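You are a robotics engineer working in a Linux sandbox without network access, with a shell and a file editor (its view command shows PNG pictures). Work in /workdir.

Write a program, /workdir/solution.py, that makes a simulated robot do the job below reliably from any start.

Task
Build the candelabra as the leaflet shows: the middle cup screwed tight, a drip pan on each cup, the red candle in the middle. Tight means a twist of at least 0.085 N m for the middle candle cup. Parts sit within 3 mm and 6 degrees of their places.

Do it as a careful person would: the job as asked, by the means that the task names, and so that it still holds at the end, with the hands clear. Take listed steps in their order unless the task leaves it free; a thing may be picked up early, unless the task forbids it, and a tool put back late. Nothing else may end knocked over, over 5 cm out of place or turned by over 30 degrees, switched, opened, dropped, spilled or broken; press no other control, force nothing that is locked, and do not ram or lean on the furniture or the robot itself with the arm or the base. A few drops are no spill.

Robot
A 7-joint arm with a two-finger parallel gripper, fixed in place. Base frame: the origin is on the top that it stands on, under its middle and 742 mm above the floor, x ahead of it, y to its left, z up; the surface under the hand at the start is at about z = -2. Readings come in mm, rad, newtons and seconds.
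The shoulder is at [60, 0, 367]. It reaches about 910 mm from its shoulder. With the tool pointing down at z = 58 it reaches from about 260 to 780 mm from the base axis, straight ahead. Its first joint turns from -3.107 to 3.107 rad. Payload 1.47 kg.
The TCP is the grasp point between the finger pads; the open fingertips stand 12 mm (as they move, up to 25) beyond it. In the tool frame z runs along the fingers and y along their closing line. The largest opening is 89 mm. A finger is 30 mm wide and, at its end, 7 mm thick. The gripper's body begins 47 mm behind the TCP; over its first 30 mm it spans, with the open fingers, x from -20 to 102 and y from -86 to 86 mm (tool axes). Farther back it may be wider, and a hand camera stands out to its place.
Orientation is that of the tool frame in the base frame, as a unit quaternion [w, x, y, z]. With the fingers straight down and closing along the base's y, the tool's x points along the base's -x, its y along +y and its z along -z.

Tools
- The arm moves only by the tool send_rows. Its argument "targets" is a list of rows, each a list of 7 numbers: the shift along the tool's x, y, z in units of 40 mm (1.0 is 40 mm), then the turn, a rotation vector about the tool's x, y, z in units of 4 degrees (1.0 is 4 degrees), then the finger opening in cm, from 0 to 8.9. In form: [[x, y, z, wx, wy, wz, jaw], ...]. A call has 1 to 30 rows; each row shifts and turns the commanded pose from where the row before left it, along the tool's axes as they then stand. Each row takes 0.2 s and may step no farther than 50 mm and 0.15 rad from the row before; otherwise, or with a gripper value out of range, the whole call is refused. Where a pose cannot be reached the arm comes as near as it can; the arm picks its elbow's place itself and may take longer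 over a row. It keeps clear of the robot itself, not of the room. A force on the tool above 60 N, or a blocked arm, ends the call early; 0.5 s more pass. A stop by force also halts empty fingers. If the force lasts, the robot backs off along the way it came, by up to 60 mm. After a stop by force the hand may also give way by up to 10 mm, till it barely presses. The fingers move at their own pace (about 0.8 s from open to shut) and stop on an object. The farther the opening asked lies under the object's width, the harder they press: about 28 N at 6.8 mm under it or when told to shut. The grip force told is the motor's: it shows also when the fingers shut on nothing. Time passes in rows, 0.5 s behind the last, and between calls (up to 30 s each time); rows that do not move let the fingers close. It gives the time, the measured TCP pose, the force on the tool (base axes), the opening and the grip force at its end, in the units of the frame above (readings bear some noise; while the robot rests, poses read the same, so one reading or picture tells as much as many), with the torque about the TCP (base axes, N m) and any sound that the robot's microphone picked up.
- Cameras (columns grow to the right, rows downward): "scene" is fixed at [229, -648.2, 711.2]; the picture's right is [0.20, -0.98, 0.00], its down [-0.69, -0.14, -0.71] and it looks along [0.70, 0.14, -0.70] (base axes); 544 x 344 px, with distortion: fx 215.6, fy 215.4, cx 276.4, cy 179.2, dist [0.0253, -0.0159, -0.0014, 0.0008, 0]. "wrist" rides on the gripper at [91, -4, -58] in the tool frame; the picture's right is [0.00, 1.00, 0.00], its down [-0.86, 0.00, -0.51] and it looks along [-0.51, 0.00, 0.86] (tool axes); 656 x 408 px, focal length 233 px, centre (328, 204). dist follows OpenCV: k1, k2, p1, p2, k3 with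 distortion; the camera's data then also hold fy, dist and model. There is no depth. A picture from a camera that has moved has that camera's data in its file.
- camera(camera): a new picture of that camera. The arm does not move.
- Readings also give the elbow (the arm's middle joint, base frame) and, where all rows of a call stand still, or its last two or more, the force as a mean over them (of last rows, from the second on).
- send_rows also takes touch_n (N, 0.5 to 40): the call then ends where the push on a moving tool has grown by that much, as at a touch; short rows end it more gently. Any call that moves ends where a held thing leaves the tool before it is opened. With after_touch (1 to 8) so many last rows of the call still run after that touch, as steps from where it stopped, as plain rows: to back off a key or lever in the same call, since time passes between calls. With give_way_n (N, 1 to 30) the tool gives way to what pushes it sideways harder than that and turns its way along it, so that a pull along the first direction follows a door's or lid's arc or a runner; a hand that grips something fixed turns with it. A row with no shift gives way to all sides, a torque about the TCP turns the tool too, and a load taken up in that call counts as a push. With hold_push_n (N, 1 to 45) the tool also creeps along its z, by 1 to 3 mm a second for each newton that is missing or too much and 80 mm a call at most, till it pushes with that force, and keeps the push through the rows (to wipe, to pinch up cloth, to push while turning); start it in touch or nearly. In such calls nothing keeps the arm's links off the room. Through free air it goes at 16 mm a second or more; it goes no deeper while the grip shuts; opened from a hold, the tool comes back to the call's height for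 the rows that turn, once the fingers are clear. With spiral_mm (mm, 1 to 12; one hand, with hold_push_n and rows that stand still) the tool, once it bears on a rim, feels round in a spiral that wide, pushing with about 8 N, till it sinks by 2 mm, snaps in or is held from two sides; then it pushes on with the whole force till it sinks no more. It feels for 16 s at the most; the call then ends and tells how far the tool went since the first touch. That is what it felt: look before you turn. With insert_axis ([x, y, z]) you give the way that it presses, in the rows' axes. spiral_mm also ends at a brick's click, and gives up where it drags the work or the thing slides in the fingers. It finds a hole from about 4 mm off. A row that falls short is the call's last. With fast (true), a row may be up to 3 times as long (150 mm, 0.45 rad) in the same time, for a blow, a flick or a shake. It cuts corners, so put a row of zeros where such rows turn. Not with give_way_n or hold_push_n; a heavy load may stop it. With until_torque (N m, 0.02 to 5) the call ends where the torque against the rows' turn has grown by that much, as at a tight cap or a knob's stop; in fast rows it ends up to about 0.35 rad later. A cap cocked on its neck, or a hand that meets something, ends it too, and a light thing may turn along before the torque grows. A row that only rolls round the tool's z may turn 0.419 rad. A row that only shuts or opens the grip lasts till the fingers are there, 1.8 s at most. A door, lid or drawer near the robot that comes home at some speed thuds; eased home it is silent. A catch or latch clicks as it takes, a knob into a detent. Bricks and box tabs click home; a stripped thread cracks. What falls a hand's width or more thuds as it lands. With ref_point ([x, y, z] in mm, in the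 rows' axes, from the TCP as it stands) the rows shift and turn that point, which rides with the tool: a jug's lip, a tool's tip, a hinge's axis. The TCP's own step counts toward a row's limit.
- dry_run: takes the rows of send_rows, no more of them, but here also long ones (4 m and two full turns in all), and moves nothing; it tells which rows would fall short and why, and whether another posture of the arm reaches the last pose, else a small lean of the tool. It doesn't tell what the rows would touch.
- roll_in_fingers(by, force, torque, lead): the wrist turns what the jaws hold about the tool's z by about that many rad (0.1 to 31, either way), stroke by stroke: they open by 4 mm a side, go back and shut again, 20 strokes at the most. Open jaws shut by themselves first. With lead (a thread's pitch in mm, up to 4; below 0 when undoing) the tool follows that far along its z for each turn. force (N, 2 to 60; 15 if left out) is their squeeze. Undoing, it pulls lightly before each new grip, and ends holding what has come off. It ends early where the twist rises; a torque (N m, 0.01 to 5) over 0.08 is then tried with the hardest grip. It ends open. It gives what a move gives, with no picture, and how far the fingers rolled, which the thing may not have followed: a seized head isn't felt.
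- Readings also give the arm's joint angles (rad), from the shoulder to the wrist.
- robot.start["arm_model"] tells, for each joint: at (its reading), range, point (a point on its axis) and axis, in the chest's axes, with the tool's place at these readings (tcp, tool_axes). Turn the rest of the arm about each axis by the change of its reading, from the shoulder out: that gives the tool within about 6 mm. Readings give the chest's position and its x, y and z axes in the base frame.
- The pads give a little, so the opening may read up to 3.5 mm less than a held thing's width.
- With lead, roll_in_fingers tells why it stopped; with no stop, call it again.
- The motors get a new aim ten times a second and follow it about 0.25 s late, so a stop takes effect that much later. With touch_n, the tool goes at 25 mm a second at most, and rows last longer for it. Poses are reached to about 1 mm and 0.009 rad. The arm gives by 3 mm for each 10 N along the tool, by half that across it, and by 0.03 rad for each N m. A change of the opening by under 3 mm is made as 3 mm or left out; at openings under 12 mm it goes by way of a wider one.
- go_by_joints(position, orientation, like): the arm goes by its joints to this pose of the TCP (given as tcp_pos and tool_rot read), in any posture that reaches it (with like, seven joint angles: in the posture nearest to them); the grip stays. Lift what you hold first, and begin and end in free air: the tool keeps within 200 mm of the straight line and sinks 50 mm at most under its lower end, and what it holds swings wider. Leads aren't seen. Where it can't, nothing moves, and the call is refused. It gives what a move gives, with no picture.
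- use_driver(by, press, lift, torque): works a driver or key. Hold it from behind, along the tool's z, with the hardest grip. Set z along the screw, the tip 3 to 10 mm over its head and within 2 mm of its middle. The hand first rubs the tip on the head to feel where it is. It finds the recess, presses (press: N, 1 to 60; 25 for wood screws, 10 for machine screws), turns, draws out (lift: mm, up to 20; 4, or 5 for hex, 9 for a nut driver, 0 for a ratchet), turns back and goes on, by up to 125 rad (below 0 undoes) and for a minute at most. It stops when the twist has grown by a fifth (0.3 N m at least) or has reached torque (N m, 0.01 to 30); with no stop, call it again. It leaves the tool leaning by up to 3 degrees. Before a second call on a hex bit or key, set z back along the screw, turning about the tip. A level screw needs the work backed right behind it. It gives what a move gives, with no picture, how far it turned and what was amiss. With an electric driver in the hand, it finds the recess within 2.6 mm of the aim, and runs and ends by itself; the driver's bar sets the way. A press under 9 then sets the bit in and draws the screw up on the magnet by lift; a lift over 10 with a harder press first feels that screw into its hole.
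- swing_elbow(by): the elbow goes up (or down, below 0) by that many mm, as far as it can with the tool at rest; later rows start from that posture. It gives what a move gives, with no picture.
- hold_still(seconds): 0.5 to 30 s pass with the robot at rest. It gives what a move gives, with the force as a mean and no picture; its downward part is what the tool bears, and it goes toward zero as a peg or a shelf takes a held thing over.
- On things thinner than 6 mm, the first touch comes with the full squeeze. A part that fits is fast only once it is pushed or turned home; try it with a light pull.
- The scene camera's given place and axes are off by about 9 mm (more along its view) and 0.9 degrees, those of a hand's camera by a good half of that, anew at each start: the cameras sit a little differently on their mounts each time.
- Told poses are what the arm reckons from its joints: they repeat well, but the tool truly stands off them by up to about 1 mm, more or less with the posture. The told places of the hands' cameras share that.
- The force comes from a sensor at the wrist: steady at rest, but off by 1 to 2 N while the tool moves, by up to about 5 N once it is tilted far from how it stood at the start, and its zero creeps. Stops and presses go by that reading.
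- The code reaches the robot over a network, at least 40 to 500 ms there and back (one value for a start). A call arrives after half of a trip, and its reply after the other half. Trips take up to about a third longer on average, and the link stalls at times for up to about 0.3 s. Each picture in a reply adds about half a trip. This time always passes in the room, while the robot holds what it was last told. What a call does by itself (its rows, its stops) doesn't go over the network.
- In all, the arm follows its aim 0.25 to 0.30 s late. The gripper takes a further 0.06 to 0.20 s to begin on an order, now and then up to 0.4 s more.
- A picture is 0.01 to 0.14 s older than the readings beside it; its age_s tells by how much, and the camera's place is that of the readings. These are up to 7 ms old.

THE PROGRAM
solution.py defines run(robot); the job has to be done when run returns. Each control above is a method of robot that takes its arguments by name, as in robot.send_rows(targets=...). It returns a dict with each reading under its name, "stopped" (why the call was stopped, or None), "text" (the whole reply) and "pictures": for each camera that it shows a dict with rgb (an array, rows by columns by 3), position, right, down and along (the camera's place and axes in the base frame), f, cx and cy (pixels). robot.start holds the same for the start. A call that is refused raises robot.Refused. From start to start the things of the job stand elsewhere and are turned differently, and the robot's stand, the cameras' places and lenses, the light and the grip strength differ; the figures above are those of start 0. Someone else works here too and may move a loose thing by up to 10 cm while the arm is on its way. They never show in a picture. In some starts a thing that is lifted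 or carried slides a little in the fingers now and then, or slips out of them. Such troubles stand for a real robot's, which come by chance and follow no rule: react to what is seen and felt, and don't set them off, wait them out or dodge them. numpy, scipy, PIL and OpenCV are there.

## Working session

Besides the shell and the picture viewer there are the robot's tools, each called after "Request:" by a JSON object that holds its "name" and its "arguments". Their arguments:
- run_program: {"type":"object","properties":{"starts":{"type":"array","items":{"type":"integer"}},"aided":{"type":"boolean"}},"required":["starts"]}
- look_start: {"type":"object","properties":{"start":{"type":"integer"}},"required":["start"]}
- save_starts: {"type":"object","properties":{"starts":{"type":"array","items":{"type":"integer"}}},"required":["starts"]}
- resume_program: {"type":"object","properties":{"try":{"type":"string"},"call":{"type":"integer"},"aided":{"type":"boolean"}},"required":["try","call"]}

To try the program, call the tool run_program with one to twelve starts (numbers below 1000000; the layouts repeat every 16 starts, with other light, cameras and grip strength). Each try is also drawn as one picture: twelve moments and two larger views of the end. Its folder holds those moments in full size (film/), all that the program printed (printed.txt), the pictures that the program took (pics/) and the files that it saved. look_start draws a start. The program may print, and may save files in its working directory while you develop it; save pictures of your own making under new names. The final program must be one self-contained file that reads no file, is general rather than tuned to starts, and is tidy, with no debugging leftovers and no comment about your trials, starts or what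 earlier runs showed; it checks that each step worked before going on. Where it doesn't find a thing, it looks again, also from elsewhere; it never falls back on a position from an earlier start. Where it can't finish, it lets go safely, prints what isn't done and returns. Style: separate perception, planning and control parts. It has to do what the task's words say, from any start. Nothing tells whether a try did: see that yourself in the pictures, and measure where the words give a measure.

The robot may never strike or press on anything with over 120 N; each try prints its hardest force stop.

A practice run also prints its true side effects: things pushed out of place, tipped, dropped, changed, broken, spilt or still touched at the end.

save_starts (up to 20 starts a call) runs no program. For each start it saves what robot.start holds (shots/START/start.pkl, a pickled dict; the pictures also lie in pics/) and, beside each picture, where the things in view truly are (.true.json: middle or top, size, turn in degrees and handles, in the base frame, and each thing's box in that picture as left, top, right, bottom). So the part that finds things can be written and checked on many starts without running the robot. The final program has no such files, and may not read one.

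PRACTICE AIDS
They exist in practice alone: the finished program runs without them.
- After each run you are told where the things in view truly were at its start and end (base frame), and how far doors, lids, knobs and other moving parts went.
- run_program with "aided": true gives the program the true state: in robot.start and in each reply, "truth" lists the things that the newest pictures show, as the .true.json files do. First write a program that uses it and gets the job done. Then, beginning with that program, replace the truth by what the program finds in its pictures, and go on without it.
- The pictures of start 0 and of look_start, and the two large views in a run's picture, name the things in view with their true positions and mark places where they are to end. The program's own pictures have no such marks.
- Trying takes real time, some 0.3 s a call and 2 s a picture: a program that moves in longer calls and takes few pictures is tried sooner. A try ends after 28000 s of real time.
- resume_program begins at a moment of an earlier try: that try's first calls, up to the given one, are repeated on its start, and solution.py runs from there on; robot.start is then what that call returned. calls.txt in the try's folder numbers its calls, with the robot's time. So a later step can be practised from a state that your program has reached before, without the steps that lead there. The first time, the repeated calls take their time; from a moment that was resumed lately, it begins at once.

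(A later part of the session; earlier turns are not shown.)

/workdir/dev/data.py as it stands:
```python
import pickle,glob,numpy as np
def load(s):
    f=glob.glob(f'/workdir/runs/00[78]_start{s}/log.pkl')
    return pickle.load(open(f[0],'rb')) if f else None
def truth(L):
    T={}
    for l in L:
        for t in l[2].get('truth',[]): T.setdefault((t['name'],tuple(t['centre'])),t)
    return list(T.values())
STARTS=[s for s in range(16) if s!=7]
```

```bash
cd /workdir && cat src/50_manipulator.py src/52_observer.py src/54_builder.py dev/e7.py dev/debug.py dev/ed.py dev/build.sh
```

```text
# =====================================================================================
# Control
# =====================================================================================

class Setback(Exception):
    """A step did not work; it may on another try, after another look."""


class Manipulator:
    """Moves the arm and the fingers, in true poses, and knows what they hold."""

    def __init__(self, robot, planner, calibration):
        self.robot, self.planner, self.calibration = robot, planner, calibration
        self.kinematics = planner.kinematics
        self.jaw, self.hold = 89.0, None
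        self.take(robot.start)

    def take(self, reading, aim=None):
        """Takes in a reading; true if the move ran to its end."""
        self.reading = reading
        self.joints, self.opening = np.array(reading["joint angles"]), reading["gripper_width"]
        self.force = np.array(reading["ft_force"])
        self.told = told_tool(reading)
        self.told_aim = aim if aim is not None and np.less(gap(aim, self.told), (4, 0.03)).all() else self.told
        if self.hold and self.opening < self.hold.width - 5:
            name, self.hold = self.hold.part.shape.name, None
            raise Setback(f"the {name} left the fingers")
        return not reading.get("stopped")

    @property
    def correction(self):
        return self.calibration.correction(self.joints[None])[0]

    @property
    def tool(self):
        return self.correction @ self.told

    @property
    def aim(self):
        return self.correction @ self.told_aim

    @property
    def held(self):
        return self.hold.body(self.tool)

    @property
    def balls(self):
        hand = hand_balls(round(self.opening))
        return np.vstack([hand, body_balls(self.hold.part)]) if self.hold else hand

    def send(self, poses, **options):
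        """Sends told poses as rows; after a stop the aim is the point of their line that the tool got to."""
        line = np.concatenate([[self.told_aim], poses])
        steps = inverse(line[:-1]) @ poses
        rows = np.c_[steps[:, :3, 3] / 40, np.degrees(rotvec_of(steps)) / 4, np.full(len(steps), self.jaw / 10)]
        reading = self.robot.send_rows(targets=rows.tolist(), **options)
        if not reading.get("stopped"):
            return self.take(reading, poses[-1])
        passed = np.concatenate([line_path(a, b, 0.25) for a, b in zip(line, poses)])
        return self.take(reading, passed[norm(passed[:, :3, 3] - reading["tcp_pos"], axis=1).argmin()])

    def follow(self, poses, **options):
        """Goes through the poses, one in each row; false if it was stopped on the way."""
        poses = inverse(self.correction) @ poses
        return all(self.send(poses[first:first + 30], **options) for first in range(0, len(poses), 30))

    def move(self, pose, step=15.0, **options):
        return self.follow(line_path(self.aim, pose, step), **options)

    def move_by(self, offset, step=15.0, **options):
        return self.move(shift(offset) @ self.aim, step, **options)

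    def rest(self, seconds=0.5):
        self.take(self.robot.hold_still(seconds=seconds), self.told_aim)

    def set_jaw(self, opening):
        self.jaw = float(np.clip(opening, 0, 89))
        self.follow(self.aim[None])

    def swing_to(self, joints):
        """Goes straight through joint space; false if it was stopped."""
        legs = int(np.ceil(abs(joints - self.joints)[:4].max() / 1.1 + 1e-9))
        for posture in np.linspace(self.joints, joints, legs + 1)[1:]:
            pose = self.kinematics.forward(posture[None])[0]
            x, y, z, w = Rotation.from_matrix(pose[:3, :3]).as_quat().tolist()
            try:
                arrived = self.take(self.robot.go_by_joints(position=pose[:3, 3].tolist(), orientation=[w, x, y, z],
                                                            like=posture.tolist()))
            except self.robot.Refused:
                count = 2 + int(abs(posture - self.joints) @ [25, 25, 15, 15, 8, 8, 8])
                arrived = self.follow(self.kinematics.forward(np.linspace(self.joints, posture, count)))
            if not arrived:
                return False
        return True

    def travel(self, postures):
        """Goes round all obstacles to the first of these postures to which there is a way."""
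        space = self.planner.space()
        routes = (space.route(self.joints, posture, self.balls) for posture in postures[:6])
        route = next((route for route in routes if route), None)
        if route is None:
            raise Setback("there is no free way for the arm")
        if not all(self.swing_to(posture) for posture in route):
            raise Setback("the arm was stopped on its way")

    def travel_to(self, pose):
        postures, reached = self.kinematics.solve(pose[None], rounds=30)
        self.travel(postures[reached])

    def view(self):
        self.rest()
        view = View(self.robot.camera(camera="wrist")["pictures"]["wrist"], self.joints, self.opening)
        self.calibration.told_mounts.append(inverse(self.told) @ view.told)
        self.calibration.place(view)
        return view
class Observer:
    """Takes the camera to where it is needed and keeps the scene up to date."""

    SURVEY_HEIGHT = 400.0

    def __init__(self, arm):
        self.arm, self.planner, self.scene = arm, arm.planner, arm.planner.scene
        self.kinematics, self.calibration = arm.kinematics, arm.calibration
        self.table_colour = None
        self.survey_views = []

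    def view(self):
        """A picture from where the arm stands; it also shows how a held part sits."""
        view, hold = self.arm.view(), self.arm.hold
        if self.table_colour is not None:
            view.set_table_colour(self.table_colour)
        if hold:
            hold.follow(view, self.scene.near(view.tool[:3, 3]))
            view.hand.append(hold.body(view.tool))
        return view

    def look(self, point, earlier=(), nearest=170):
        eyes = [view.eye for view in earlier]
        self.arm.travel(self.planner.viewpoints(point, self.calibration.mount, self.arm.balls, self.arm.joints, eyes, nearest))
        return self.view()

    def look_round(self, point, count, nearest):
        views = []
        for _ in range(count):
            views.append(self.look(point, views, nearest))
        return views

    def rise(self):
        """Takes the hand up above all things on the table, and away from the robot's own column."""
        position = self.arm.tool[:3, 3]
        outward = max(330 - self.kinematics.radius(position), 0) * heading(self.kinematics.azimuth(position))
        up = max(self.SURVEY_HEIGHT - position[2], 0) * Z
        self.arm.move_by(0.2 * outward + 0.3 * up, 30)
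        self.arm.move_by(0.8 * outward + 0.7 * up, 30)

    def ring(self, radius, lean, azimuths, rolls):
        """Views from high above the table, on an arc round the robot."""
        views = []
        for azimuth, roll in zip(rad(azimuths), itertools.cycle(rad(rolls))):
            position = self.kinematics.shoulder * [1, 1, 0] + radius * heading(azimuth) + self.SURVEY_HEIGHT * Z
            pose = shift(position) @ leaning(azimuth, rad(lean), roll)
            if not self.arm.swing_to(self.kinematics.solve(pose[None])[0][0]):
                break
            views.append(self.view())
        return views

    def survey(self):
        """Finds the foot, the parts and all that is in the way."""
        scene, views = self.scene, self.survey_views
        self.rise()
        for azimuths in (np.linspace(-60, 80, 6), np.linspace(-110, 110, 8), np.linspace(-160, 160, 9)):
            views += self.ring(420, 8, azimuths, (-15, 15)) + self.ring(630, 28, azimuths[::-1], (50, -50))
            self.calibration.solve(views)
            scene.screens = [STAND, *find_leaflets(self.calibration.feature_points(views), views)]
            scene.foot = find_foot(views, scene.screens)
            if scene.foot:
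                break
        else:
            raise Setback("the foot is nowhere to be seen")
        self.table_colour = table_colour_round(scene.foot, views)
        for view in views:
            view.set_table_colour(self.table_colour)
        scene.rack = find_rack(views, scene.foot, scene.screens)
        scene.search(views, scene.foot.position, 500)
        scene.clutter = find_clutter(views, scene.foot, scene.screens, scene.bodies(scene.screens))
        scene.mark_tabletop()

    def find_work(self):
        for nearest in (360, 440):
            if self.scene.find_work(self.look_round(self.scene.foot.position, 3, nearest)):
                return
        raise Setback("the candelabra is no longer to be found")

    def watch_work(self, height, count, nearest=170):
        """So many close views of the candelabra that all show it in the same place."""
        for _ in range(4):
            views = []
            while len(views) < count and (not views or self.scene.follow_work(views[-1:])):
                views.append(self.look(self.scene.foot.point(height * Z), views, nearest))
            if len(views) == count and self.scene.follow_work(views[-1:]):
                return views
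            self.find_work()
        raise Setback("the candelabra does not stay in place")

    def measure_foot(self):
        """Close views of the bare foot sharpen the calibration and show how its stem is turned."""
        views = self.watch_work(0.8 * STEM_TOP, 6, 160)
        self.calibration.solve(self.survey_views + views)
        self.scene.set_foot(refine_foot(self.scene.foot, views))

    def inspect(self, part):
        """The part as two close views show it."""
        scene, views = self.scene, []
        for prior in (leeway((5, 5, 1), 2), leeway(3, 5)):
            views.append(self.look(part.middle, views))
            part = scene.update(part, views, prior)
            if not part:
                raise Setback("a part is not where it was")
        return part

    def search(self, places):
        """Looks round these places, one after the other, until no part is missing."""
        scene = self.scene
        for place in places:
            if scene.missing():
                views = self.look_round(np.r_[place[:2], scene.table], 3, 300)
                scene.forget_moved(views)
                scene.search(views, place, 260)
class Builder:
    """Takes the parts one by one to their seats."""

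    TOUCH = 3.0

    def __init__(self, robot):
        kinematics = Kinematics(robot.start)
        self.scene = Scene()
        self.planner = Planner(kinematics, self.scene)
        self.arm = Manipulator(robot, self.planner, Calibration(kinematics))
        self.observer = Observer(self.arm)

    def grasp(self, part, pick):
        arm, scene = self.arm, self.scene
        tool = part.pose @ pick.grasp
        way = open_way(tool, pick.way)
        width = part.scale * pick.grip.width
        arm.set_jaw(width + FINGER_ROOM)
        arm.travel_to(shift(way) @ tool)
        for share in (0.5, 0):
            seen = scene.update(part, [self.observer.view()], leeway(0, 0))
            if not seen:
                raise Setback(f"the {part.shape.name} was moved")
            part = seen
            if not arm.move(shift(share * way) @ tool, 4, touch_n=5):
                arm.move(shift(way) @ tool)
                raise Setback("the hand met something")
        arm.set_jaw(width - 9)
        scene.loose.remove(part)
        arm.hold = Hold(part.at(inverse(arm.tool) @ part.pose), pick.grip)
        arm.move_by(pick.way, 10)

    def release(self, height):
        arm = self.arm
        part, width, arm.hold = arm.held, arm.hold.width, None
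        arm.set_jaw(width + FINGER_ROOM)
        arm.move_by(open_way(arm.tool, height * Z), 10)
        return part

    def tool_for(self, pose):
        return pose @ inverse(self.arm.hold.part.pose)

    def lower(self, tool, gates):
        """Lowers the held part, slowly near these heights, until it bears on something; returns its height."""
        heights = [self.arm.tool[2, 3] - tool[2, 3]]
        while heights[-1] > -4:
            ahead = min([heights[-1] - gate for gate in gates if heights[-1] > gate - 2], default=0)
            heights.append(heights[-1] - np.clip((ahead - 2) / 2, 0.6, 4))
        self.arm.follow(shift(np.outer(heights[1:], Z)) @ tool, touch_n=self.TOUCH)
        return self.arm.tool[2, 3] - tool[2, 3]

    def put_down(self, goals):
        arm = self.arm
        goal, spin = self.planner.placing(arm.hold, goals, arm.joints)
        pose = goals.poses[goal] @ spin
        arm.travel_to(shift(goals.height * Z) @ self.tool_for(pose))
        self.observer.view()
        tool = self.tool_for(pose)
        arm.move(shift(20 * Z) @ tool, touch_n=5)
        self.lower(tool, [0])
        self.scene.loose.append(self.release(goals.height))

    def insert(self, seats):
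        arm, scene = self.arm, self.scene
        goals = self.planner.seat_goals(seats)
        goal, spin = self.planner.placing(arm.hold, goals, arm.joints)
        seat = seats[goal]
        gates = scene.foot.scale * np.array(seat.gates)
        arm.travel_to(shift(goals.height * Z) @ self.tool_for(scene.seat_pose(seat) @ spin))
        for height in (gates[0] + 10, gates[0] + 3):
            if not scene.follow_seat(seat, [self.observer.view()]):
                self.observer.find_work()
                raise Setback("the candelabra was moved")
            tool = self.tool_for(scene.seat_pose(seat) @ spin)
            arm.move(shift(height * Z) @ tool)
        height = self.lower(tool, [*gates, 0])
        if height > 2 and seat.shape is not CUP:
            axis = -arm.tool[2, :3]
            arm.follow(arm.aim[None], hold_push_n=4, spiral_mm=2.5, insert_axis=axis.tolist())
            arm.told_aim = arm.told
            height = self.lower(shift((arm.tool - tool)[:3, 3] * [1, 1, 0]) @ tool, [*gates, 0])
        if height > 2 and seat.shape is not CUP:
            raise Setback(f"the {seat.name} sticks")
        if seat.shape is CUP:
            for _ in range(3):
                arm.hold, hold = None, arm.hold or hold
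                arm.take(arm.robot.roll_in_fingers(by=31, force=20, torque=0.12, lead=THREAD_PITCH))
                self.observer.view()
            arm.hold = hold
            arm.jaw = 50
        scene.mounted[seat] = self.release(goals.height)
        scene.refit_mounted(seat, self.observer.look_round(scene.mounted[seat].middle, 2, 170))

    def advance(self, seats):
        scene = self.scene
        if not self.arm.hold:
            part = max((body for body in scene.loose if body.shape is seats[0].shape),
                       key=lambda body: self.planner.kinematics.radius(body.middle))
            self.arm.set_jaw(89)
            part = self.observer.inspect(part)
            part = scene.replace(part, self.planner.squared_up(part))
            pick = self.planner.pick(part, self.planner.seat_goals(seats)) or self.planner.pick_to_put_down(part)
            self.grasp(part, pick)
            if not pick.goals.seats:
                return self.put_down(pick.goals)
        self.insert(seats)
def run(robot):
    b = Builder(Spy(robot))
    try:
        b.observer.survey(); b.observer.measure_foot()
        for i in range(24):
            if not b.scene.open_seats(): break
            try: b.advance(b.scene.open_seats())
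            except Setback as e:
                if 'candelabra' not in str(e): raise
    except Exception as e:
        log(traceback.format_exc()); print(repr(e)); dump(b, f'v/state{D.calls}.pkl')
    print(len(b.scene.mounted), 'mounted', time.time() - D.t0, time.process_time())
# ---------------- development hooks ----------------
import pickle, time, os, sys, traceback, io
np.set_printoptions(suppress=True, linewidth=200, precision=2)
_LOG = None
def log(*a):
    global _LOG
    _LOG = _LOG or open('log.txt', 'w')
    print(f'[{D.calls}]', *a, file=_LOG, flush=True)
class D:
    calls = 0; truth = []; views = 0; t0 = time.time(); last = None
_STATIC = [FOOT, COLUMN, HUB, ARM, COLLAR, CUP, PAN, *CANDLES, BLOCK, RACK, LEAFLET, STAND, *SEATS]
_STATIC += [g for s in _STATIC[:9] for g in s.grips]
class _P(pickle.Pickler):
    def persistent_id(s, o):
        if isinstance(o, Spy): return 'robot'
        if isinstance(o, (Shape, Seat, Body, Grip)):
            for i, x in enumerate(_STATIC):
                if x is o: return str(i)
    def reducer_override(s, o):
        if type(o).__name__ in globals() and globals()[type(o).__name__] is type(o) and type(o).__module__ == Body.__module__:
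            d = {k: v for k, v in vars(o).items() if k not in ('image', 'colours', 'clear', 'features', 'surface', 'distance_table')}
            if 'known_grasps' in d: d['known_grasps'] = {}
            return eval, (f'__new_{type(o).__name__}',), d
        return NotImplemented
class _U(pickle.Unpickler):
    robot = None
    def persistent_load(s, i): return s.robot if i == 'robot' else _STATIC[int(i)]
    def find_class(s, m, n):
        if n == 'eval': return lambda name: object.__new__(globals()[name[6:]])
        return super().find_class(m, n)
def dump(o, f):
    with open(f, 'wb') as h: _P(h).dump(o)
def undump(f, robot=None):
    u = _U(open(f, 'rb')); u.robot = robot; return u.load()
class Spy:
    def __init__(s, r): s.r = r; s.start = r.start; s.Refused = r.Refused; D.truth = r.start.get('truth', [])
    def __getattr__(s, n):
        def f(**k):
            try: o = getattr(s.r, n)(**k)
            except s.Refused as e: log('REFUSED', n, e); raise
            D.calls += 1
            if n == 'camera': D.truth = o.get('truth', []); return o
            x = ''
            if n == 'go_by_joints': x = f"dq={abs(np.array(k['like']) - o['joint angles']).max():.2f} dp={norm(np.array(k['position']) - o['tcp_pos']):.1f}"
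            elif n == 'send_rows': x = f"n={len(k['targets'])} sum={np.sum(k['targets'], 0)[:3] * 40} { {a: b for a, b in k.items() if a != 'targets'} or ''}"
            elif n != 'hold_still': x = str(k)
            extra = {a: b for a, b in o.items() if a[:4] not in ('join', 'mean', 'stop') and a not in ('stopped', 'text', 'clock', 'tcp_pos', 'tool_rot', 'ft_force', 'torque', 'gripper_width', 'gripper_force', 'joint angles', 'elbow', 'pictures', 'truth', 'chest position', 'chest axes')}
            log('   ', n[:4], x, f"t={o['clock']:.0f} p={np.array(o['tcp_pos'])} F={np.array(o['ft_force'])} w={o['gripper_width']}", (o['stopped'] or '').replace('the force on the tool changed by as much as was asked; the commanded pose now lies on the row', 'TOUCH')[:150], extra or '', o['text'] if n == 'roll_in_fingers' or 'spiral_mm' in k else '')
            return o
        return f
def vs_truth(b):
    if not D.truth: return ''
    t = min(D.truth, key=lambda t: norm(b.middle - t['centre']))
    return f"| {t['name']} err={b.middle - t['centre']} tilt={t['tilt']} yaw={t['yaw']}" if norm(b.middle - t['centre']) < 30 else ''
def show(o):
    if isinstance(o, Body): return f"<{o.shape.name} {o.middle} s={o.scale:.3f} tilt={np.degrees(angle_between(o.axis, Z)):.1f} yaw={np.degrees(yaw_of(o.pose[:3, 0])):.1f} {vs_truth(o)}>"
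    if isinstance(o, Seat): return o.name
    if isinstance(o, View): return f'v{o.number}'
    if isinstance(o, Goals): return f'goals{len(o.poses)}'
    if isinstance(o, Pick): return f"Pick(cost={o.cost:.1f} grip={o.grip.place[:3, 3]} z={o.grasp[:3, 2]} x={o.grasp[:3, 0]} way={o.way} {'seat' if o.goals.seats else 'table'})"
    if isinstance(o, (list, tuple)): return '[' + ' '.join(map(show, o)) + ']'
    if isinstance(o, np.ndarray) and o.shape == (4, 4): return f'P{o[:3, 3]}'
    if isinstance(o, np.ndarray) and o.size > 8: return '~'
    if isinstance(o, float): return f'{o:.2f}'
    return str(o)
def trace(cls, *names, after=None, args=True):
    for n in names:
        if not hasattr(cls, n): continue
        def w(s, *a, _f=getattr(cls, n), _n=n, **k):
            t = time.process_time()
            try: r = _f(s, *a, **k)
            except Setback as e: log(_n, 'SETBACK', e); raise
            t = time.process_time() - t
            log(_n, show(a) if args else '', '->', show(r), after(s, *a) if after else '', f'cpu={t:.1f}' if t > 1 else '')
            return r
        setattr(cls, n, w)
def _view(s, _f=Observer.view):
    v = _f(s); v.number = D.views; D.views += 1; D.last = v
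    os.makedirs('v', exist_ok=True); dump((v, s.scene, s.arm.hold, D.truth), f'v/{v.number}.pkl'); log('view', v.number)
    return v
Observer.view = _view
trace(Scene, 'update', 'find_work', 'forget_moved')
trace(Scene, 'search', after=lambda s, *a: f'missing={[x.name for x in s.missing()]}', args=False)
trace(Scene, 'follow_work', 'set_foot', after=lambda s, *a: show(s.foot))
trace(Scene, 'follow_seat', after=lambda s, seat, *a: show(s.seat_pose(seat)))
trace(Scene, 'refit_mounted', after=lambda s, seat, *a: seat in s.mounted and show(s.mounted[seat]) + f' off={s.mounted[seat].position - s.seat_pose(seat)[:3, 3]}')
def _follow(s, v, *a, _f=Hold.follow):
    p = s.part.pose; r = _f(s, v, *a); log('hold', show(r), 'moved', (s.part.pose - p)[:3, 3], 'deg', np.degrees(rotvec_of(s.part.pose @ inverse(p))), show(s.body(v.tool))); return r
Hold.follow = _follow
trace(Planner, 'pick', args=False)
trace(Builder, 'grasp', 'lower', 'release', 'put_down', 'insert', 'screw', 'feel_in')
def _advance(s, *a, _f=Builder.advance):
    log('=== advance', show(a), f'real={time.time() - D.t0:.0f} cpu={time.process_time():.0f}'); keep, s.observer.survey_views = s.observer.survey_views, []
    dump(s, f'v/state{D.calls}.pkl'); s.observer.survey_views = keep
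    return _f(s, *a)
Builder.advance = _advance
def sub(p,*pairs):
    p='/workdir/'+p;s=open(p).read()
    for a,b in zip(pairs[::2],pairs[1::2]):
        assert a in s,(p,a);s=s.replace(a,b)
    open(p,'w').write(s)
def between(p,a,b,new):
    p='/workdir/'+p;s=open(p).read();i=s.index(a);j=s.index(b,i+1) if b else len(s)
    open(p,'w').write(s[:i]+new+s[j:])
#!/bin/bash
# usage: build.sh out [extra files]
out=$1; shift
cd /workdir; python3 - "$out" src/*.py "$@" <<'P'
import sys
open(sys.argv[1],'w').write('\n\n'.join(open(f).read() for f in sys.argv[2:]).replace('"""\n\n\nimport','"""\nimport'))
P
```

View /workdir/runs/012_start11/film.png

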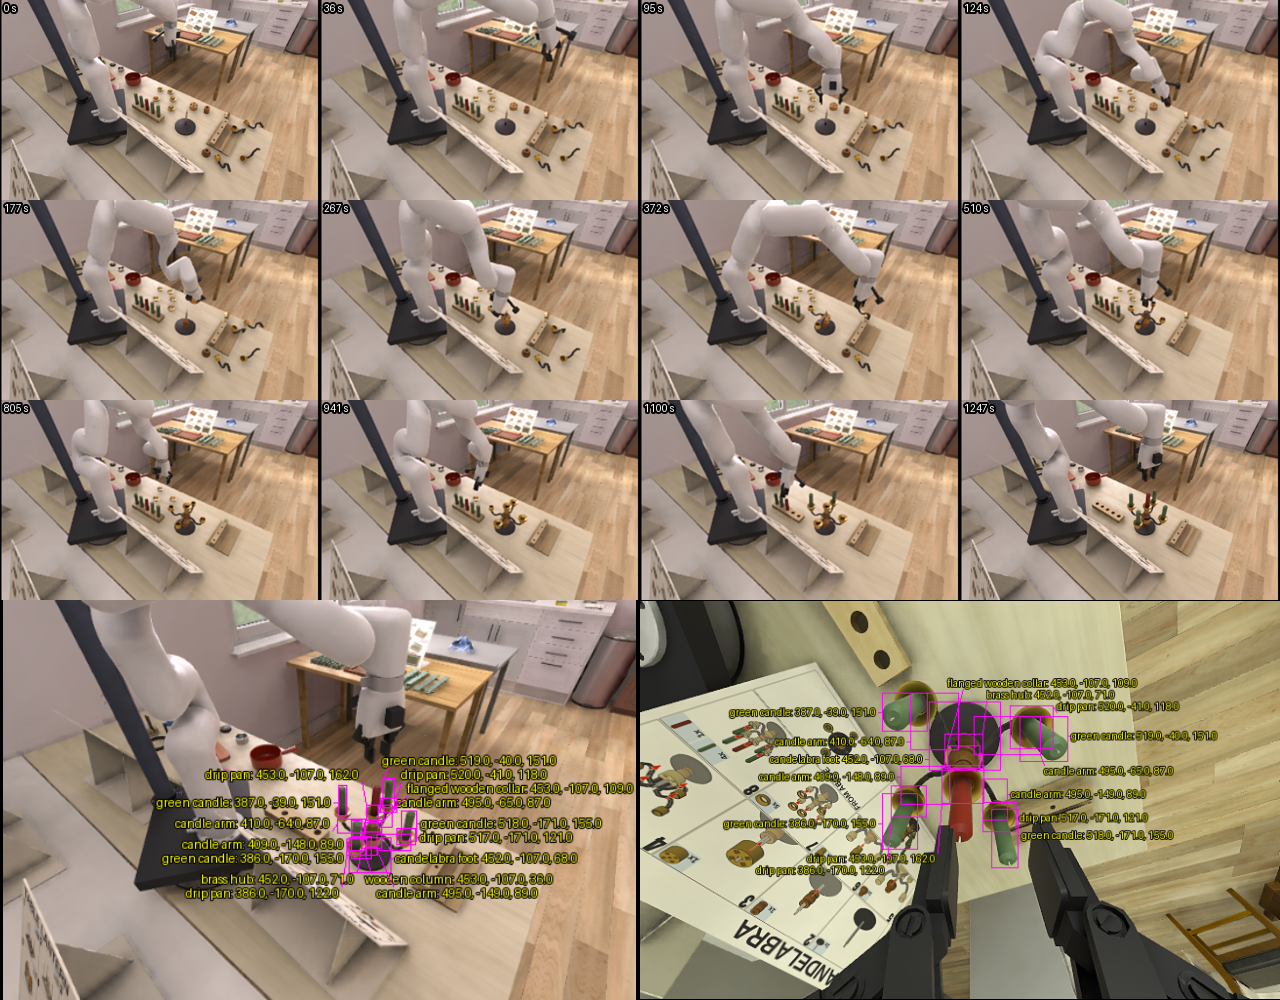

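```bash
cd /workdir && ls runs/012_start11 | head -20; grep -n -E "roll|spiral" runs/012_start11/log.txt | cut -c1-700; grep -E "lower|refit_mounted|=== adv" runs/012_start11/log.txt | cut -c1-260; cat dev/tools.py
```

```text
calls.txt
film
film.png
log.txt
pics
printed.txt
solution.py
v
221:[163]     send n=1 sum=[ 0. -0. -0.] {'hold_push_n': 4, 'spiral_mm': 2.5, 'insert_axis': [0.12879598875577936, -0.015187081894413338, 0.9915548123144551]} t=267 p=[415.6 -68.3  89.5] F=[-0.7  1.4  3.9] w=8.0  {'the tool went since the first touch': [-1.6, -0.3, -2.1]} clock: 266.6
291:[201]     send n=1 sum=[ 0.  0. -0.] {'hold_push_n': 4, 'spiral_mm': 2.5, 'insert_axis': [0.1440919180231081, -0.013164890441410228, 0.9894767328341219]} t=333 p=[ 416.7 -141.4   84.2] F=[ 0.4 -0.8  1.2] w=8.0 stopped in row 1: it sank and bears again, or is held from two sides; the commanded pose is now the measured one {'the tool went since the first touch': [-1.7, 0.6, -2.8]} clock: 332.8
420:[278]     send n=1 sum=[0. 0. 0.] {'hold_push_n': 4, 'spiral_mm': 2.5, 'insert_axis': [0.14409998494798884, 0.014591706183453746, 0.9894555454635875]} t=454 p=[ 486.5 -141.7   85.9] F=[-1.  -0.7  1.5] w=8.0 stopped in row 1: it sank and bears again, or is held from two sides; the commanded pose is now the measured one {'the tool went since the first touch': [-0.4, 1.3, -28.3]} clock: 453.7
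585:[379]     roll {'by': 31, 'force': 20, 'torque': 0.12, 'lead': 2.0} t=660 p=[ 453.1 -107.3  168.1] F=[-0.6  0.1  1.3] w=43.2  {'fingers rolled': 18.326, 'strokes': 7} clock: 660.5
597:fingers rolled: 18.326
601:[382]     roll {'by': 31, 'force': 20, 'torque': 0.12, 'lead': 2.0} t=722 p=[ 452.7 -107.4  165.7] F=[-0.5 -0.4  1.2] w=42.4  {'fingers rolled': 15.708, 'strokes': 6} clock: 721.9
613:fingers rolled: 15.708
617:[385]     roll {'by': 31, 'force': 20, 'torque': 0.12, 'lead': 2.0} t=744 p=[ 452.7 -107.4  165.5] F=[-0.7 -0.4  0.7] w=42.4 the twist at the wrist rose to the torque asked for {'fingers rolled': 0.035, 'strokes': 2} clock: 743.5
629:fingers rolled: 0.035
[57] === advance [[column]] real=83 cpu=28
[86] lower [P[ 460.3  -100.8    52.25] [121.30 105.61 0]] -> 0.35  
[94] refit_mounted [column [v24 v25]] -> None <column [ 454.69 -106.93   36.09] s=1.025 tilt=1.2 yaw=-106.0 | wooden column err=[-0.31  1.07  0.09] tilt=1 yaw=36.0> off=[-0.06 -0.63  0.4 ] 
[94] === advance [[hub]] real=118 cpu=30
[120] lower [P[ 458.45 -113.84   90.12] [78.64 62.96 0]] -> 0.08  
[131] refit_mounted [hub [v32 v33]] -> None <hub [ 454.58 -106.79   71.09] s=1.025 tilt=1.3 yaw=-45.6 | brass hub err=[-0.42  1.21  0.09] tilt=1 yaw=-136.0> off=[-0.02 -0.29 -0.16] 
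[131] === advance [[first arm second arm third arm fourth arm]] real=151 cpu=32
[162] lower [P[416.02 -67.    89.69] [27.17 0]] -> 12.44  
[164] lower [P[415.55 -67.76  89.69] [27.17 0]] -> -0.46  
[172] refit_mounted [third arm [v40 v41]] -> None <arm [411.21 -63.66  87.19] s=1.025 tilt=2.8 yaw=135.1 | candle arm err=[0.21 0.34 0.19] tilt=2 yaw=135.0> off=[ 0.67 -1.05  0.75] 
[172] === advance [[first arm second arm fourth arm]] real=229 cpu=34
[200] lower [P[ 417.76 -141.53   85.95] [27.17 0]] -> 10.14  
[202] lower [P[ 416.75 -140.83   85.95] [27.17 0]] -> -1.76  
[210] refit_mounted [fourth arm [v48 v49]] -> None <arm [ 409.49 -147.99   88.2 ] s=1.025 tilt=2.2 yaw=-135.4 | candle arm err=[0.49 1.01 0.2 ] tilt=2 yaw=-136.0> off=[0.95 1.13 0.64] 
[210] === advance [[first arm second arm]] real=289 cpu=35
[238] lower [P[518.5  -41.18 116.45] [27.17 0]] -> -1.33  
[248] refit_mounted [second arm [v56 v57]] -> None <arm [495.15 -64.11  86.79] s=1.025 tilt=2.8 yaw=44.5 | candle arm err=[ 0.15  0.89 -0.21] tilt=2 yaw=44.0> off=[-0.66 -0.71  0.53] 
[248] === advance [[first arm]] real=323 cpu=37
[277] lower [P[ 487.94 -141.58   85.28] [27.17 0]] -> 28.90  
[279] lower [P[ 486.78 -140.94   85.28] [27.17 0]] -> 0.46  
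[288] refit_mounted [first arm [v64 v65]] -> None <arm [ 494.42 -148.21   89.28] s=1.025 tilt=1.4 yaw=-45.5 | candle arm err=[-0.58  0.79  0.28] tilt=1 yaw=-46.0> off=[-0.39  0.59  0.55] 
[288] === advance [[collar]] real=385 cpu=38
[316] lower [P[ 452.76 -106.93  133.43] [43.22 27.53 0]] -> 0.97  
[324] refit_mounted [collar [v72 v73]] -> None <collar [ 452.75 -106.47  108.32] s=1.025 tilt=1.6 yaw=-46.1 | flanged wooden collar err=[-0.25  0.53 -0.68] tilt=2 yaw=149.0> off=[ 0.25 -0.44  1.03] 
[324] === advance [[middle cup]] real=420 cpu=39
[348] lower [P[548.52  94.45  32.43] [0]] -> -2.65  
[350] === advance [[middle cup]] real=456 cpu=40
[378] lower [P[ 452.68 -106.53  163.41] [13.53 0.00 0]] -> 6.40  
[395] refit_mounted [middle cup [v88 v89]] -> None <middle cup [ 452.64 -106.44  141.44] s=1.025 tilt=0.5 yaw=-1.9 > off=[0.2  0.04 1.16] 
[395] === advance [[drip pan on the first arm drip pan on the second arm drip pan on the third arm drip pan on the fourth arm drip pan on the middle cup]] real=630 cpu=41
[421] lower [P[ 452.67 -107.26  185.08] [4.51 0]] -> -0.66  
[429] refit_mounted [drip pan on the middle cup [v96 v97]] -> None <drip pan [ 453.07 -106.57  161.98] s=1.025 tilt=0.7 yaw=13.2 | drip pan err=[ 0.07  0.43 -0.02] tilt=0 yaw=108.0> off=[ 0.5   0.47 -0.37] 
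[429] === advance [[drip pan on the first arm drip pan on the second arm drip pan on the third arm drip pan on the fourth arm]] real=655 cpu=42
[455] lower [P[ 519.28 -171.    144.49] [4.51 0]] -> -3.50  
[463] refit_mounted [drip pan on the first arm [v104 v105]] -> None <drip pan [ 517.94 -171.68  119.7 ] s=1.025 tilt=1.5 yaw=-15.9 | drip pan err=[-0.06  1.32 -0.3 ] tilt=1 yaw=-134.0> off=[-0.14 -0.37 -2.6 ] 
[463] === advance [[drip pan on the second arm drip pan on the third arm drip pan on the fourth arm]] real=683 cpu=44
[491] lower [P[ 385.1  -170.49  143.57] [4.51 0]] -> -1.33  
[499] refit_mounted [drip pan on the fourth arm [v112 v113]] -> None <drip pan [ 385.7  -169.64  121.67] s=1.025 tilt=1.0 yaw=-31.1 | drip pan err=[-0.3   0.36 -0.33] tilt=1 yaw=-31.0> off=[0.77 0.09 1.25] 
[499] === advance [[drip pan on the second arm drip pan on the third arm]] real=714 cpu=45
[529] lower [P[519.8  -39.52 140.18] [4.51 0]] -> -1.45  
[537] refit_mounted [drip pan on the second arm [v120 v121]] -> None <drip pan [520.28 -40.79 117.46] s=1.025 tilt=1.8 yaw=-0.9 | drip pan err=[ 0.28  1.21 -0.54] tilt=2 yaw=-15.0> off=[ 1.29 -0.55 -1.01] 
[537] === advance [[drip pan on the third arm]] real=752 cpu=47
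[563] lower [P[388.03 -37.99 140.45] [4.51 0]] -> -1.97  
[573] refit_mounted [drip pan on the third arm [v128 v129]] -> None <drip pan [387.51 -39.7  117.82] s=1.025 tilt=2.5 yaw=-0.5 > off=[-0.03 -0.49 -1.07] 
[573] === advance [[green candle on the first arm green candle on the second arm green candle on the third arm green candle on the fourth arm]] real=787 cpu=48
[601] lower [P[519.84 -38.97 186.94] [22.05 18.97 0]] -> -0.08  
[609] refit_mounted [green candle on the second arm [v136 v137]] -> None <green candle [519.2  -39.19 151.11] s=1.025 tilt=2.2 yaw=-75.5 | green candle err=[0.2  0.81 0.11] tilt=2 yaw=163.0> off=[-0.37 -0.02 -0.14] 
[609] === advance [[green candle on the first arm green candle on the third arm green candle on the fourth arm]] real=826 cpu=49
[638] lower [P[388.41 -40.43 187.59] [22.05 18.97 0]] -> 0.09  
[646] refit_mounted [green candle on the third arm [v144 v145]] -> None <green candle [387.41 -38.27 151.33] s=1.025 tilt=2.3 yaw=-0.5 | green candle err=[0.41 0.73 0.33] tilt=2 yaw=99.0> off=[ 0.59  0.64 -0.37] 
[646] === advance [[green candle on the first arm green candle on the fourth arm]] real=871 cpu=51
[678] lower [P[ 386.05 -171.78  188.15] [22.05 18.97 0]] -> 1.06  
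[686] refit_mounted [green candle on the fourth arm [v152 v153]] -> None <green candle [ 385.93 -169.75  154.91] s=1.025 tilt=1.3 yaw=59.1 | green candle err=[-0.07  0.25 -0.09] tilt=1 yaw=-150.0> off=[0.81 0.14 1.67] 
[686] === advance [[green candle on the first arm]] real=915 cpu=53
[715] lower [P[ 520.7  -170.86  196.03] [22.05 18.97 0]] -> -1.25  
[723] refit_mounted [green candle on the first arm [v160 v161]] -> None <green candle [ 518.52 -170.51  154.09] s=1.025 tilt=1.1 yaw=-15.5 | green candle err=[0.52 0.49 0.09] tilt=1 yaw=-96.0> off=[-0.1   0.72 -1.02] 
[723] === advance [[red candle on the middle cup]] real=959 cpu=55
[753] lower [P[ 454.03 -107.75  231.77] [22.05 18.97 0]] -> -0.08  
[761] refit_mounted [red candle on the middle cup [v168 v169]] -> None <red candle [ 452.75 -106.46  195.36] s=1.025 tilt=0.2 yaw=-16.6 > off=[ 0.2  -0.03  0.19] 
import sys,os,time;sys.path.insert(0,'/workdir/dev')
os.environ['OPENBLAS_NUM_THREADS']='1'
from data import *
from lib import *
import lib
np.set_printoptions(suppress=True,linewidth=170,precision=2)
def start(s): return pickle.load(open(f'/workdir/shots/{s%16}/start.pkl','rb'))
def rawviews(s,L=None):
    L=L or load(s);cal=Calibration(Kinematics(start(s)));V=[]
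    for l in L:
        if 'wrist' not in l[2]['pictures']: continue
        v=View(l[2]['pictures']['wrist'],np.array(l[1]['joint angles']),l[1]['gripper_width']);v.tag=l[0];v.truth=l[2].get('truth')
        cal.told_mounts.append(inverse(told_tool(l[1]))@v.told);V.append(v)
    for v in V: cal.place(v)
    return V,cal
def views(s,L=None):
    V,cal=rawviews(s,L);c=pickle.load(open('/workdir/dev/cal.pkl','rb'))[s];cal.errors=c['errors']
    for v in V: cal.place(v);v.set_table_colour(c['colour'])
    return V
def overlay(v,b,size=440,others=(),half=None,gamma=.8,flip=False):
    bs=b if isinstance(b,list) else [b]
    O=[Outline(v,b,others) for b in bs];px=np.vstack([o.pixels for o in O])
    if not len(px): return np.zeros((size,size,3),np.uint8)
    c=(px.min(0)+px.max(0))/2;h=half or np.ptp(px,axis=0).max()/2+5;k=size/2/h*(-1 if flip else 1)
    im=cv2.warpAffine((255*(v.rgb[:,:,::-1]/255.)**gamma).astype(np.uint8),np.c_[np.eye(2)*k,size/2-k*c],(size,size),flags=cv2.INTER_CUBIC)
    for o in O:
        for p,ct in zip(o.pixels,o.contour): cv2.circle(im,tuple((((p-c)*k+size/2)*16).astype(int)),16,(0,255,0) if ct else (255,255,0),-1,cv2.LINE_AA,4)
    return im
def whole(v,bs,k=1):
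    im=cv2.resize(v.rgb[:,:,::-1],None,fx=k,fy=k,interpolation=cv2.INTER_CUBIC)
    for b in bs:
        if all(s.colour is None for s in b.shape.solids):
            sh=Shape('x',[s.placed(np.eye(4)) for s in b.shape.solids])
            for s in sh.solids: s.colour=PLAIN
            b=Body(sh,b.pose,b.scale)
        o=Outline(v,b,())
        for p in o.pixels: im[int((p[1]+.5)*k),int((p[0]+.5)*k)]=(255,0,0)
    return im
def sheet(ims,n,name='a'):
    ims=list(ims)
    while len(ims)%n: ims.append(ims[0]*0)
    cv2.imwrite(f'/workdir/dev/{name}.png',np.vstack([np.hstack(ims[i:i+n]) for i in range(0,len(ims),n)]))
def pmap(f,xs):
    import multiprocessing as mp
    with mp.Pool(2) as p: return p.map(f,xs,1)
def topdown(S,extra=(),k=.55):
    im=np.full((int(1300*k),int(1100*k),3),255,np.uint8)
    def pts(P,c):
        for p in P: cv2.circle(im,(int((p[0]+100)*k),int((650-p[1])*k)),0,c,-1)
    for b in S.bodies(): pts(b.surface,{ARM:(0,0,0),PAN:(0,160,220),CUP:(255,0,255),GREEN_CANDLE:(0,160,0),RED_CANDLE:(0,0,255),FOOT:(255,0,0)}.get(b.shape,(130,130,130)))
    for c in S.clutter: pts(c.tree.data,(0,0,255))
    for e in extra: pts(e,(200,200,0))
    return im
```

```bash
cd /workdir && sed -n 578,640p runs/012_start11/log.txt | cut -c1-330 | grep -v -E "^(chest|joint|elbow|tool_rot|gripper_w)"; echo; sed -n 200,240p runs/012_start11/log.txt | cut -c1-300| grep -v -E "^(chest|joint|elbow|tool_rot|gripper_w)"
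```

```text
[376] hold 0.86 moved [0.05 0.02 0.04] deg [-0.02  0.18  0.01] <middle cup [ 451.87 -107.34  164.01] s=1.025 tilt=0.2 yaw=-16.4 >
[376] view 84
[376] follow_work [[v84]] -> True <foot [ 452.33 -106.46   67.33] s=1.025 tilt=0.0 yaw=43.9 | candelabra foot err=[ 0.33  0.54 -0.67] tilt=0 yaw=-136.0> 
[376] follow_seat [middle cup [v84]] -> True P[ 452.33 -106.46  122.13] 
[377]     send n=1 sum=[ 0.06 -0.17  6.95]  t=594 p=[ 451.3 -107.6  180.3] F=[-0.6 -0.2 -0.1] w=28.4   
[378]     send n=25 sum=[ 0.3   0.03 21.09] {'touch_n': 3.0} t=597 p=[ 452.4 -107.2  170.2] F=[ 1.3  0.4 -0.1] w=28.4 stopped in row 12: TOUCH's line, as far along as the tool got  
[378] lower [P[ 452.68 -106.53  163.41] [13.53 0.00 0]] -> 6.40  
[379]     roll {'by': 31, 'force': 20, 'torque': 0.12, 'lead': 2.0} t=660 p=[ 453.1 -107.3  168.1] F=[-0.6  0.1  1.3] w=43.2  {'fingers rolled': 18.326, 'strokes': 7} clock: 660.5
tcp_pos: [453.1, -107.3, 168.1]
ft_force: [-0.6, 0.1, 1.3]
mean force: [-0.7, -0.02, 1.21]
torque: [-0.02, -0.11, 0.0]
gripper_force: 0.0
fingers rolled: 18.326
strokes: 7
[380]     hold  t=662 p=[ 453.1 -107.3  168.1] F=[-0.8  0.   1. ] w=43.2   
[381] view 85
[382]     roll {'by': 31, 'force': 20, 'torque': 0.12, 'lead': 2.0} t=722 p=[ 452.7 -107.4  165.7] F=[-0.5 -0.4  1.2] w=42.4  {'fingers rolled': 15.708, 'strokes': 6} clock: 721.9
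tcp_pos: [452.7, -107.4, 165.7]
ft_force: [-0.5, -0.4, 1.2]
mean force: [-0.57, -0.32, 1.07]
torque: [0.06, -0.08, 0.01]
gripper_force: 0.1
fingers rolled: 15.708
strokes: 6
[383]     hold  t=723 p=[ 452.7 -107.4  165.7] F=[-0.5 -0.2  1. ] w=42.4   
[384] view 86
[385]     roll {'by': 31, 'force': 20, 'torque': 0.12, 'lead': 2.0} t=744 p=[ 452.7 -107.4  165.5] F=[-0.7 -0.4  0.7] w=42.4 the twist at the wrist rose to the torque asked for {'fingers rolled': 0.035, 'strokes': 2} clock: 743.5
tcp_pos: [452.7, -107.4, 165.5]
ft_force: [-0.7, -0.4, 0.7]
mean force: [-0.54, -0.16, 0.76]
torque: [0.04, -0.12, 0.01]
gripper_force: 0.0
fingers rolled: 0.035
strokes: 2
stopped: the twist at the wrist rose to the torque asked for
[386]     hold  t=744 p=[ 452.7 -107.4  165.5] F=[-0.5 -0.3  0.8] w=42.4   
[387] view 87
[388]     send n=1 sum=[ 0.  0. -0.]  t=746 p=[ 452.7 -107.4  165.5] F=[-0.7 -0.3  0.6] w=45.2   
[389]     send n=5 sum=[  0.04   0.   -43.53]  t=748 p=[ 452.4 -107.3  209.4] F=[-0.7  0.1  0.6] w=45.2   
[389] release [43.53] -> <middle cup [ 452.76 -106.82  141.97] s=1.025 tilt=0.9 yaw=-1.9 >  
[390]     go_b dq=0.14 dp=0.8 t=749 p=[ 458.5 -129.2  228.2] F=[-0.6 -0.4  0.8] w=45.2   
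[391]     hold  t=750 p=[ 458.6 -128.8  227.8] F=[-0.3 -0.1  0.5] w=45.2   
[392] view 88
[393]     go_b dq=0.13 dp=0.2 t=753 p=[468.4 -90.6 227.8] F=[-0.4 -0.3  0.7] w=45.2   

[150]     send n=1 sum=[ 0. -0.  0.]  t=232 p=[ 826.5 -216.    36.4] F=[-0.4  0.2  0.3] w=8.0   
[151]     send n=7 sum=[ 43.02  -0.16 -41.83]  t=234 p=[ 826.  -215.    95.3] F=[-0.4 -0.1 -0.9] w=8.0   
[151] grasp [<arm [ 825.35 -214.44   30.44] s=1.025 tilt=52.8 yaw=121.0 | candle arm err=[-0.65  1.56  0.44] tilt=52 yaw=121.0> Pick(cost=1.8 grip=[33.   0.  17.6] z=[ 0.12  0.   -0.99] x=[-0.99 -0.   -0.12] way=[ 0.  0. 60.] seat)] -> None  
[152]     go_b dq=0.03 dp=2.4 t=235 p=[ 825.1 -215.7  172.5] F=[-1.2 -0.2 -0.7] w=8.0   
[153]     go_b dq=0.01 dp=0.2 t=237 p=[ 647.4 -168.8  185.7] F=[-0.2 -0.1 -0.4] w=8.0   
[154]     go_b dq=0.01 dp=0.7 t=238 p=[415.9 -66.3 174.9] F=[-0.1 -0.2 -0.5] w=8.0   
[155]     go_b dq=0.01 dp=0.6 t=239 p=[415.9 -66.5 146.6] F=[-0.4 -0.2 -0.6] w=8.0   
[156]     hold  t=240 p=[416.  -66.6 147.1] F=[-0.1 -0.1 -0.6] w=8.0   
[157] hold 0.76 moved [-0.25 -0.05 -0.08] deg [ 0.05  0.73 -0.05] <arm [412.25 -62.43 144.17] s=1.025 tilt=2.0 yaw=134.3 | candle arm err=[0.25 0.57 0.17] tilt=1 yaw=134.0>
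[157] view 38
[157] follow_work [[v38]] -> True <foot [ 454.56 -106.78   67.33] s=1.025 tilt=0.0 yaw=43.6 | candelabra foot err=[-0.44  1.22 -0.67] tilt=0 yaw=-135.0> 
[157] follow_seat [third arm [v38]] -> True P[442.36 -94.61  57.9 ] 
[158]     send n=2 sum=[ 3.44  0.18 18.67]  t=242 p=[416.9 -68.5 128.2] F=[-0.4 -0.3 -0.5] w=8.0   
[159]     hold  t=243 p=[416.8 -68.3 128.3] F=[-0.3 -0.4 -0.1] w=8.0   
[160] hold 0.74 moved [ 0.67 -0.08 -1.  ] deg [ 0.01  0.62 -0.08] <arm [413.04 -64.41 125.94] s=1.025 tilt=1.8 yaw=134.9 | candle arm err=[0.04 0.59 0.94] tilt=1 yaw=135.0>
[160] view 39
[160] follow_work [[v39]] -> True <foot [ 454.33 -106.73   67.33] s=1.025 tilt=0.0 yaw=43.6 | candelabra foot err=[-0.67  1.27 -0.67] tilt=0 yaw=-135.0> 
[160] follow_seat [third arm [v39]] -> True P[442.16 -94.54  57.93] 
[161]     send n=1 sum=[ 0.29 -0.05  7.47]  t=244 p=[416.1 -67.7 120.2] F=[-0.1  0.4 -0.8] w=8.0   
[162]     send n=28 sum=[ 4.51 -0.62 34.23] {'touch_n': 3.0} t=248 p=[417.  -68.2 102.5] F=[ 0.6 -1.5 -0.7] w=8.0 stopped in row 14: TOUCH's line, as far along as the tool got  
[162] lower [P[416.02 -67.    89.69] [27.17 0]] -> 12.44  
[163]     send n=1 sum=[ 0. -0. -0.] {'hold_push_n': 4, 'spiral_mm': 2.5, 'insert_axis': [0.12879598875577936, -0.015187081894413338, 0.9915548123144551]} t=267 p=[415.6 -68.3  89.5] F=[-0.7  1.4  3.9] w=8.0  {'the tool went since the first touch': [-1.6, -0.3, -2.1]} clock: 266.6
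tcp_pos: [415.6, -68.3, 89.5]
ft_force: [-0.7, 1.4, 3.9]
mean force: [0.17, -0.74, 2.51]
torque: [-0.06, -0.15, 0.03]
gripper_force: 27.8
the tool went since the first touch: [-1.6, -0.3, -2.1]
[164]     send n=6 sum=[ 0.47 -0.07  3.57] {'touch_n': 3.0} t=268 p=[416.  -68.1  89.6] F=[ 1.1 -0.4  1.3] w=8.0 stopped in row 3: TOUCH's line, as far along as the tool got  
[164] lower [P[415.55 -67.76  89.69] [27.17 0]] -> -0.46  
[165]     send n=1 sum=[ 0. -0. -0.]  t=269 p=[415.9 -68.   89.5] F=[-0.1 -0.3  0.4] w=23.6   
[166]     send n=6 sum=[ -7.34   0.33 -56.7 ]  t=271 p=[416.2 -68.7 146.5] F=[-0.1  0.1  0.6] w=23.6   
[166] release [57.17] -> <arm [412.49 -64.01  87.33] s=1.025 tilt=1.1 yaw=134.1 >  
[167]     go_b dq=0.02 dp=0.6 t=272 p=[408.9 -86.5 173.7] F=[-0.3  0.   0.8] w=23.6   
```

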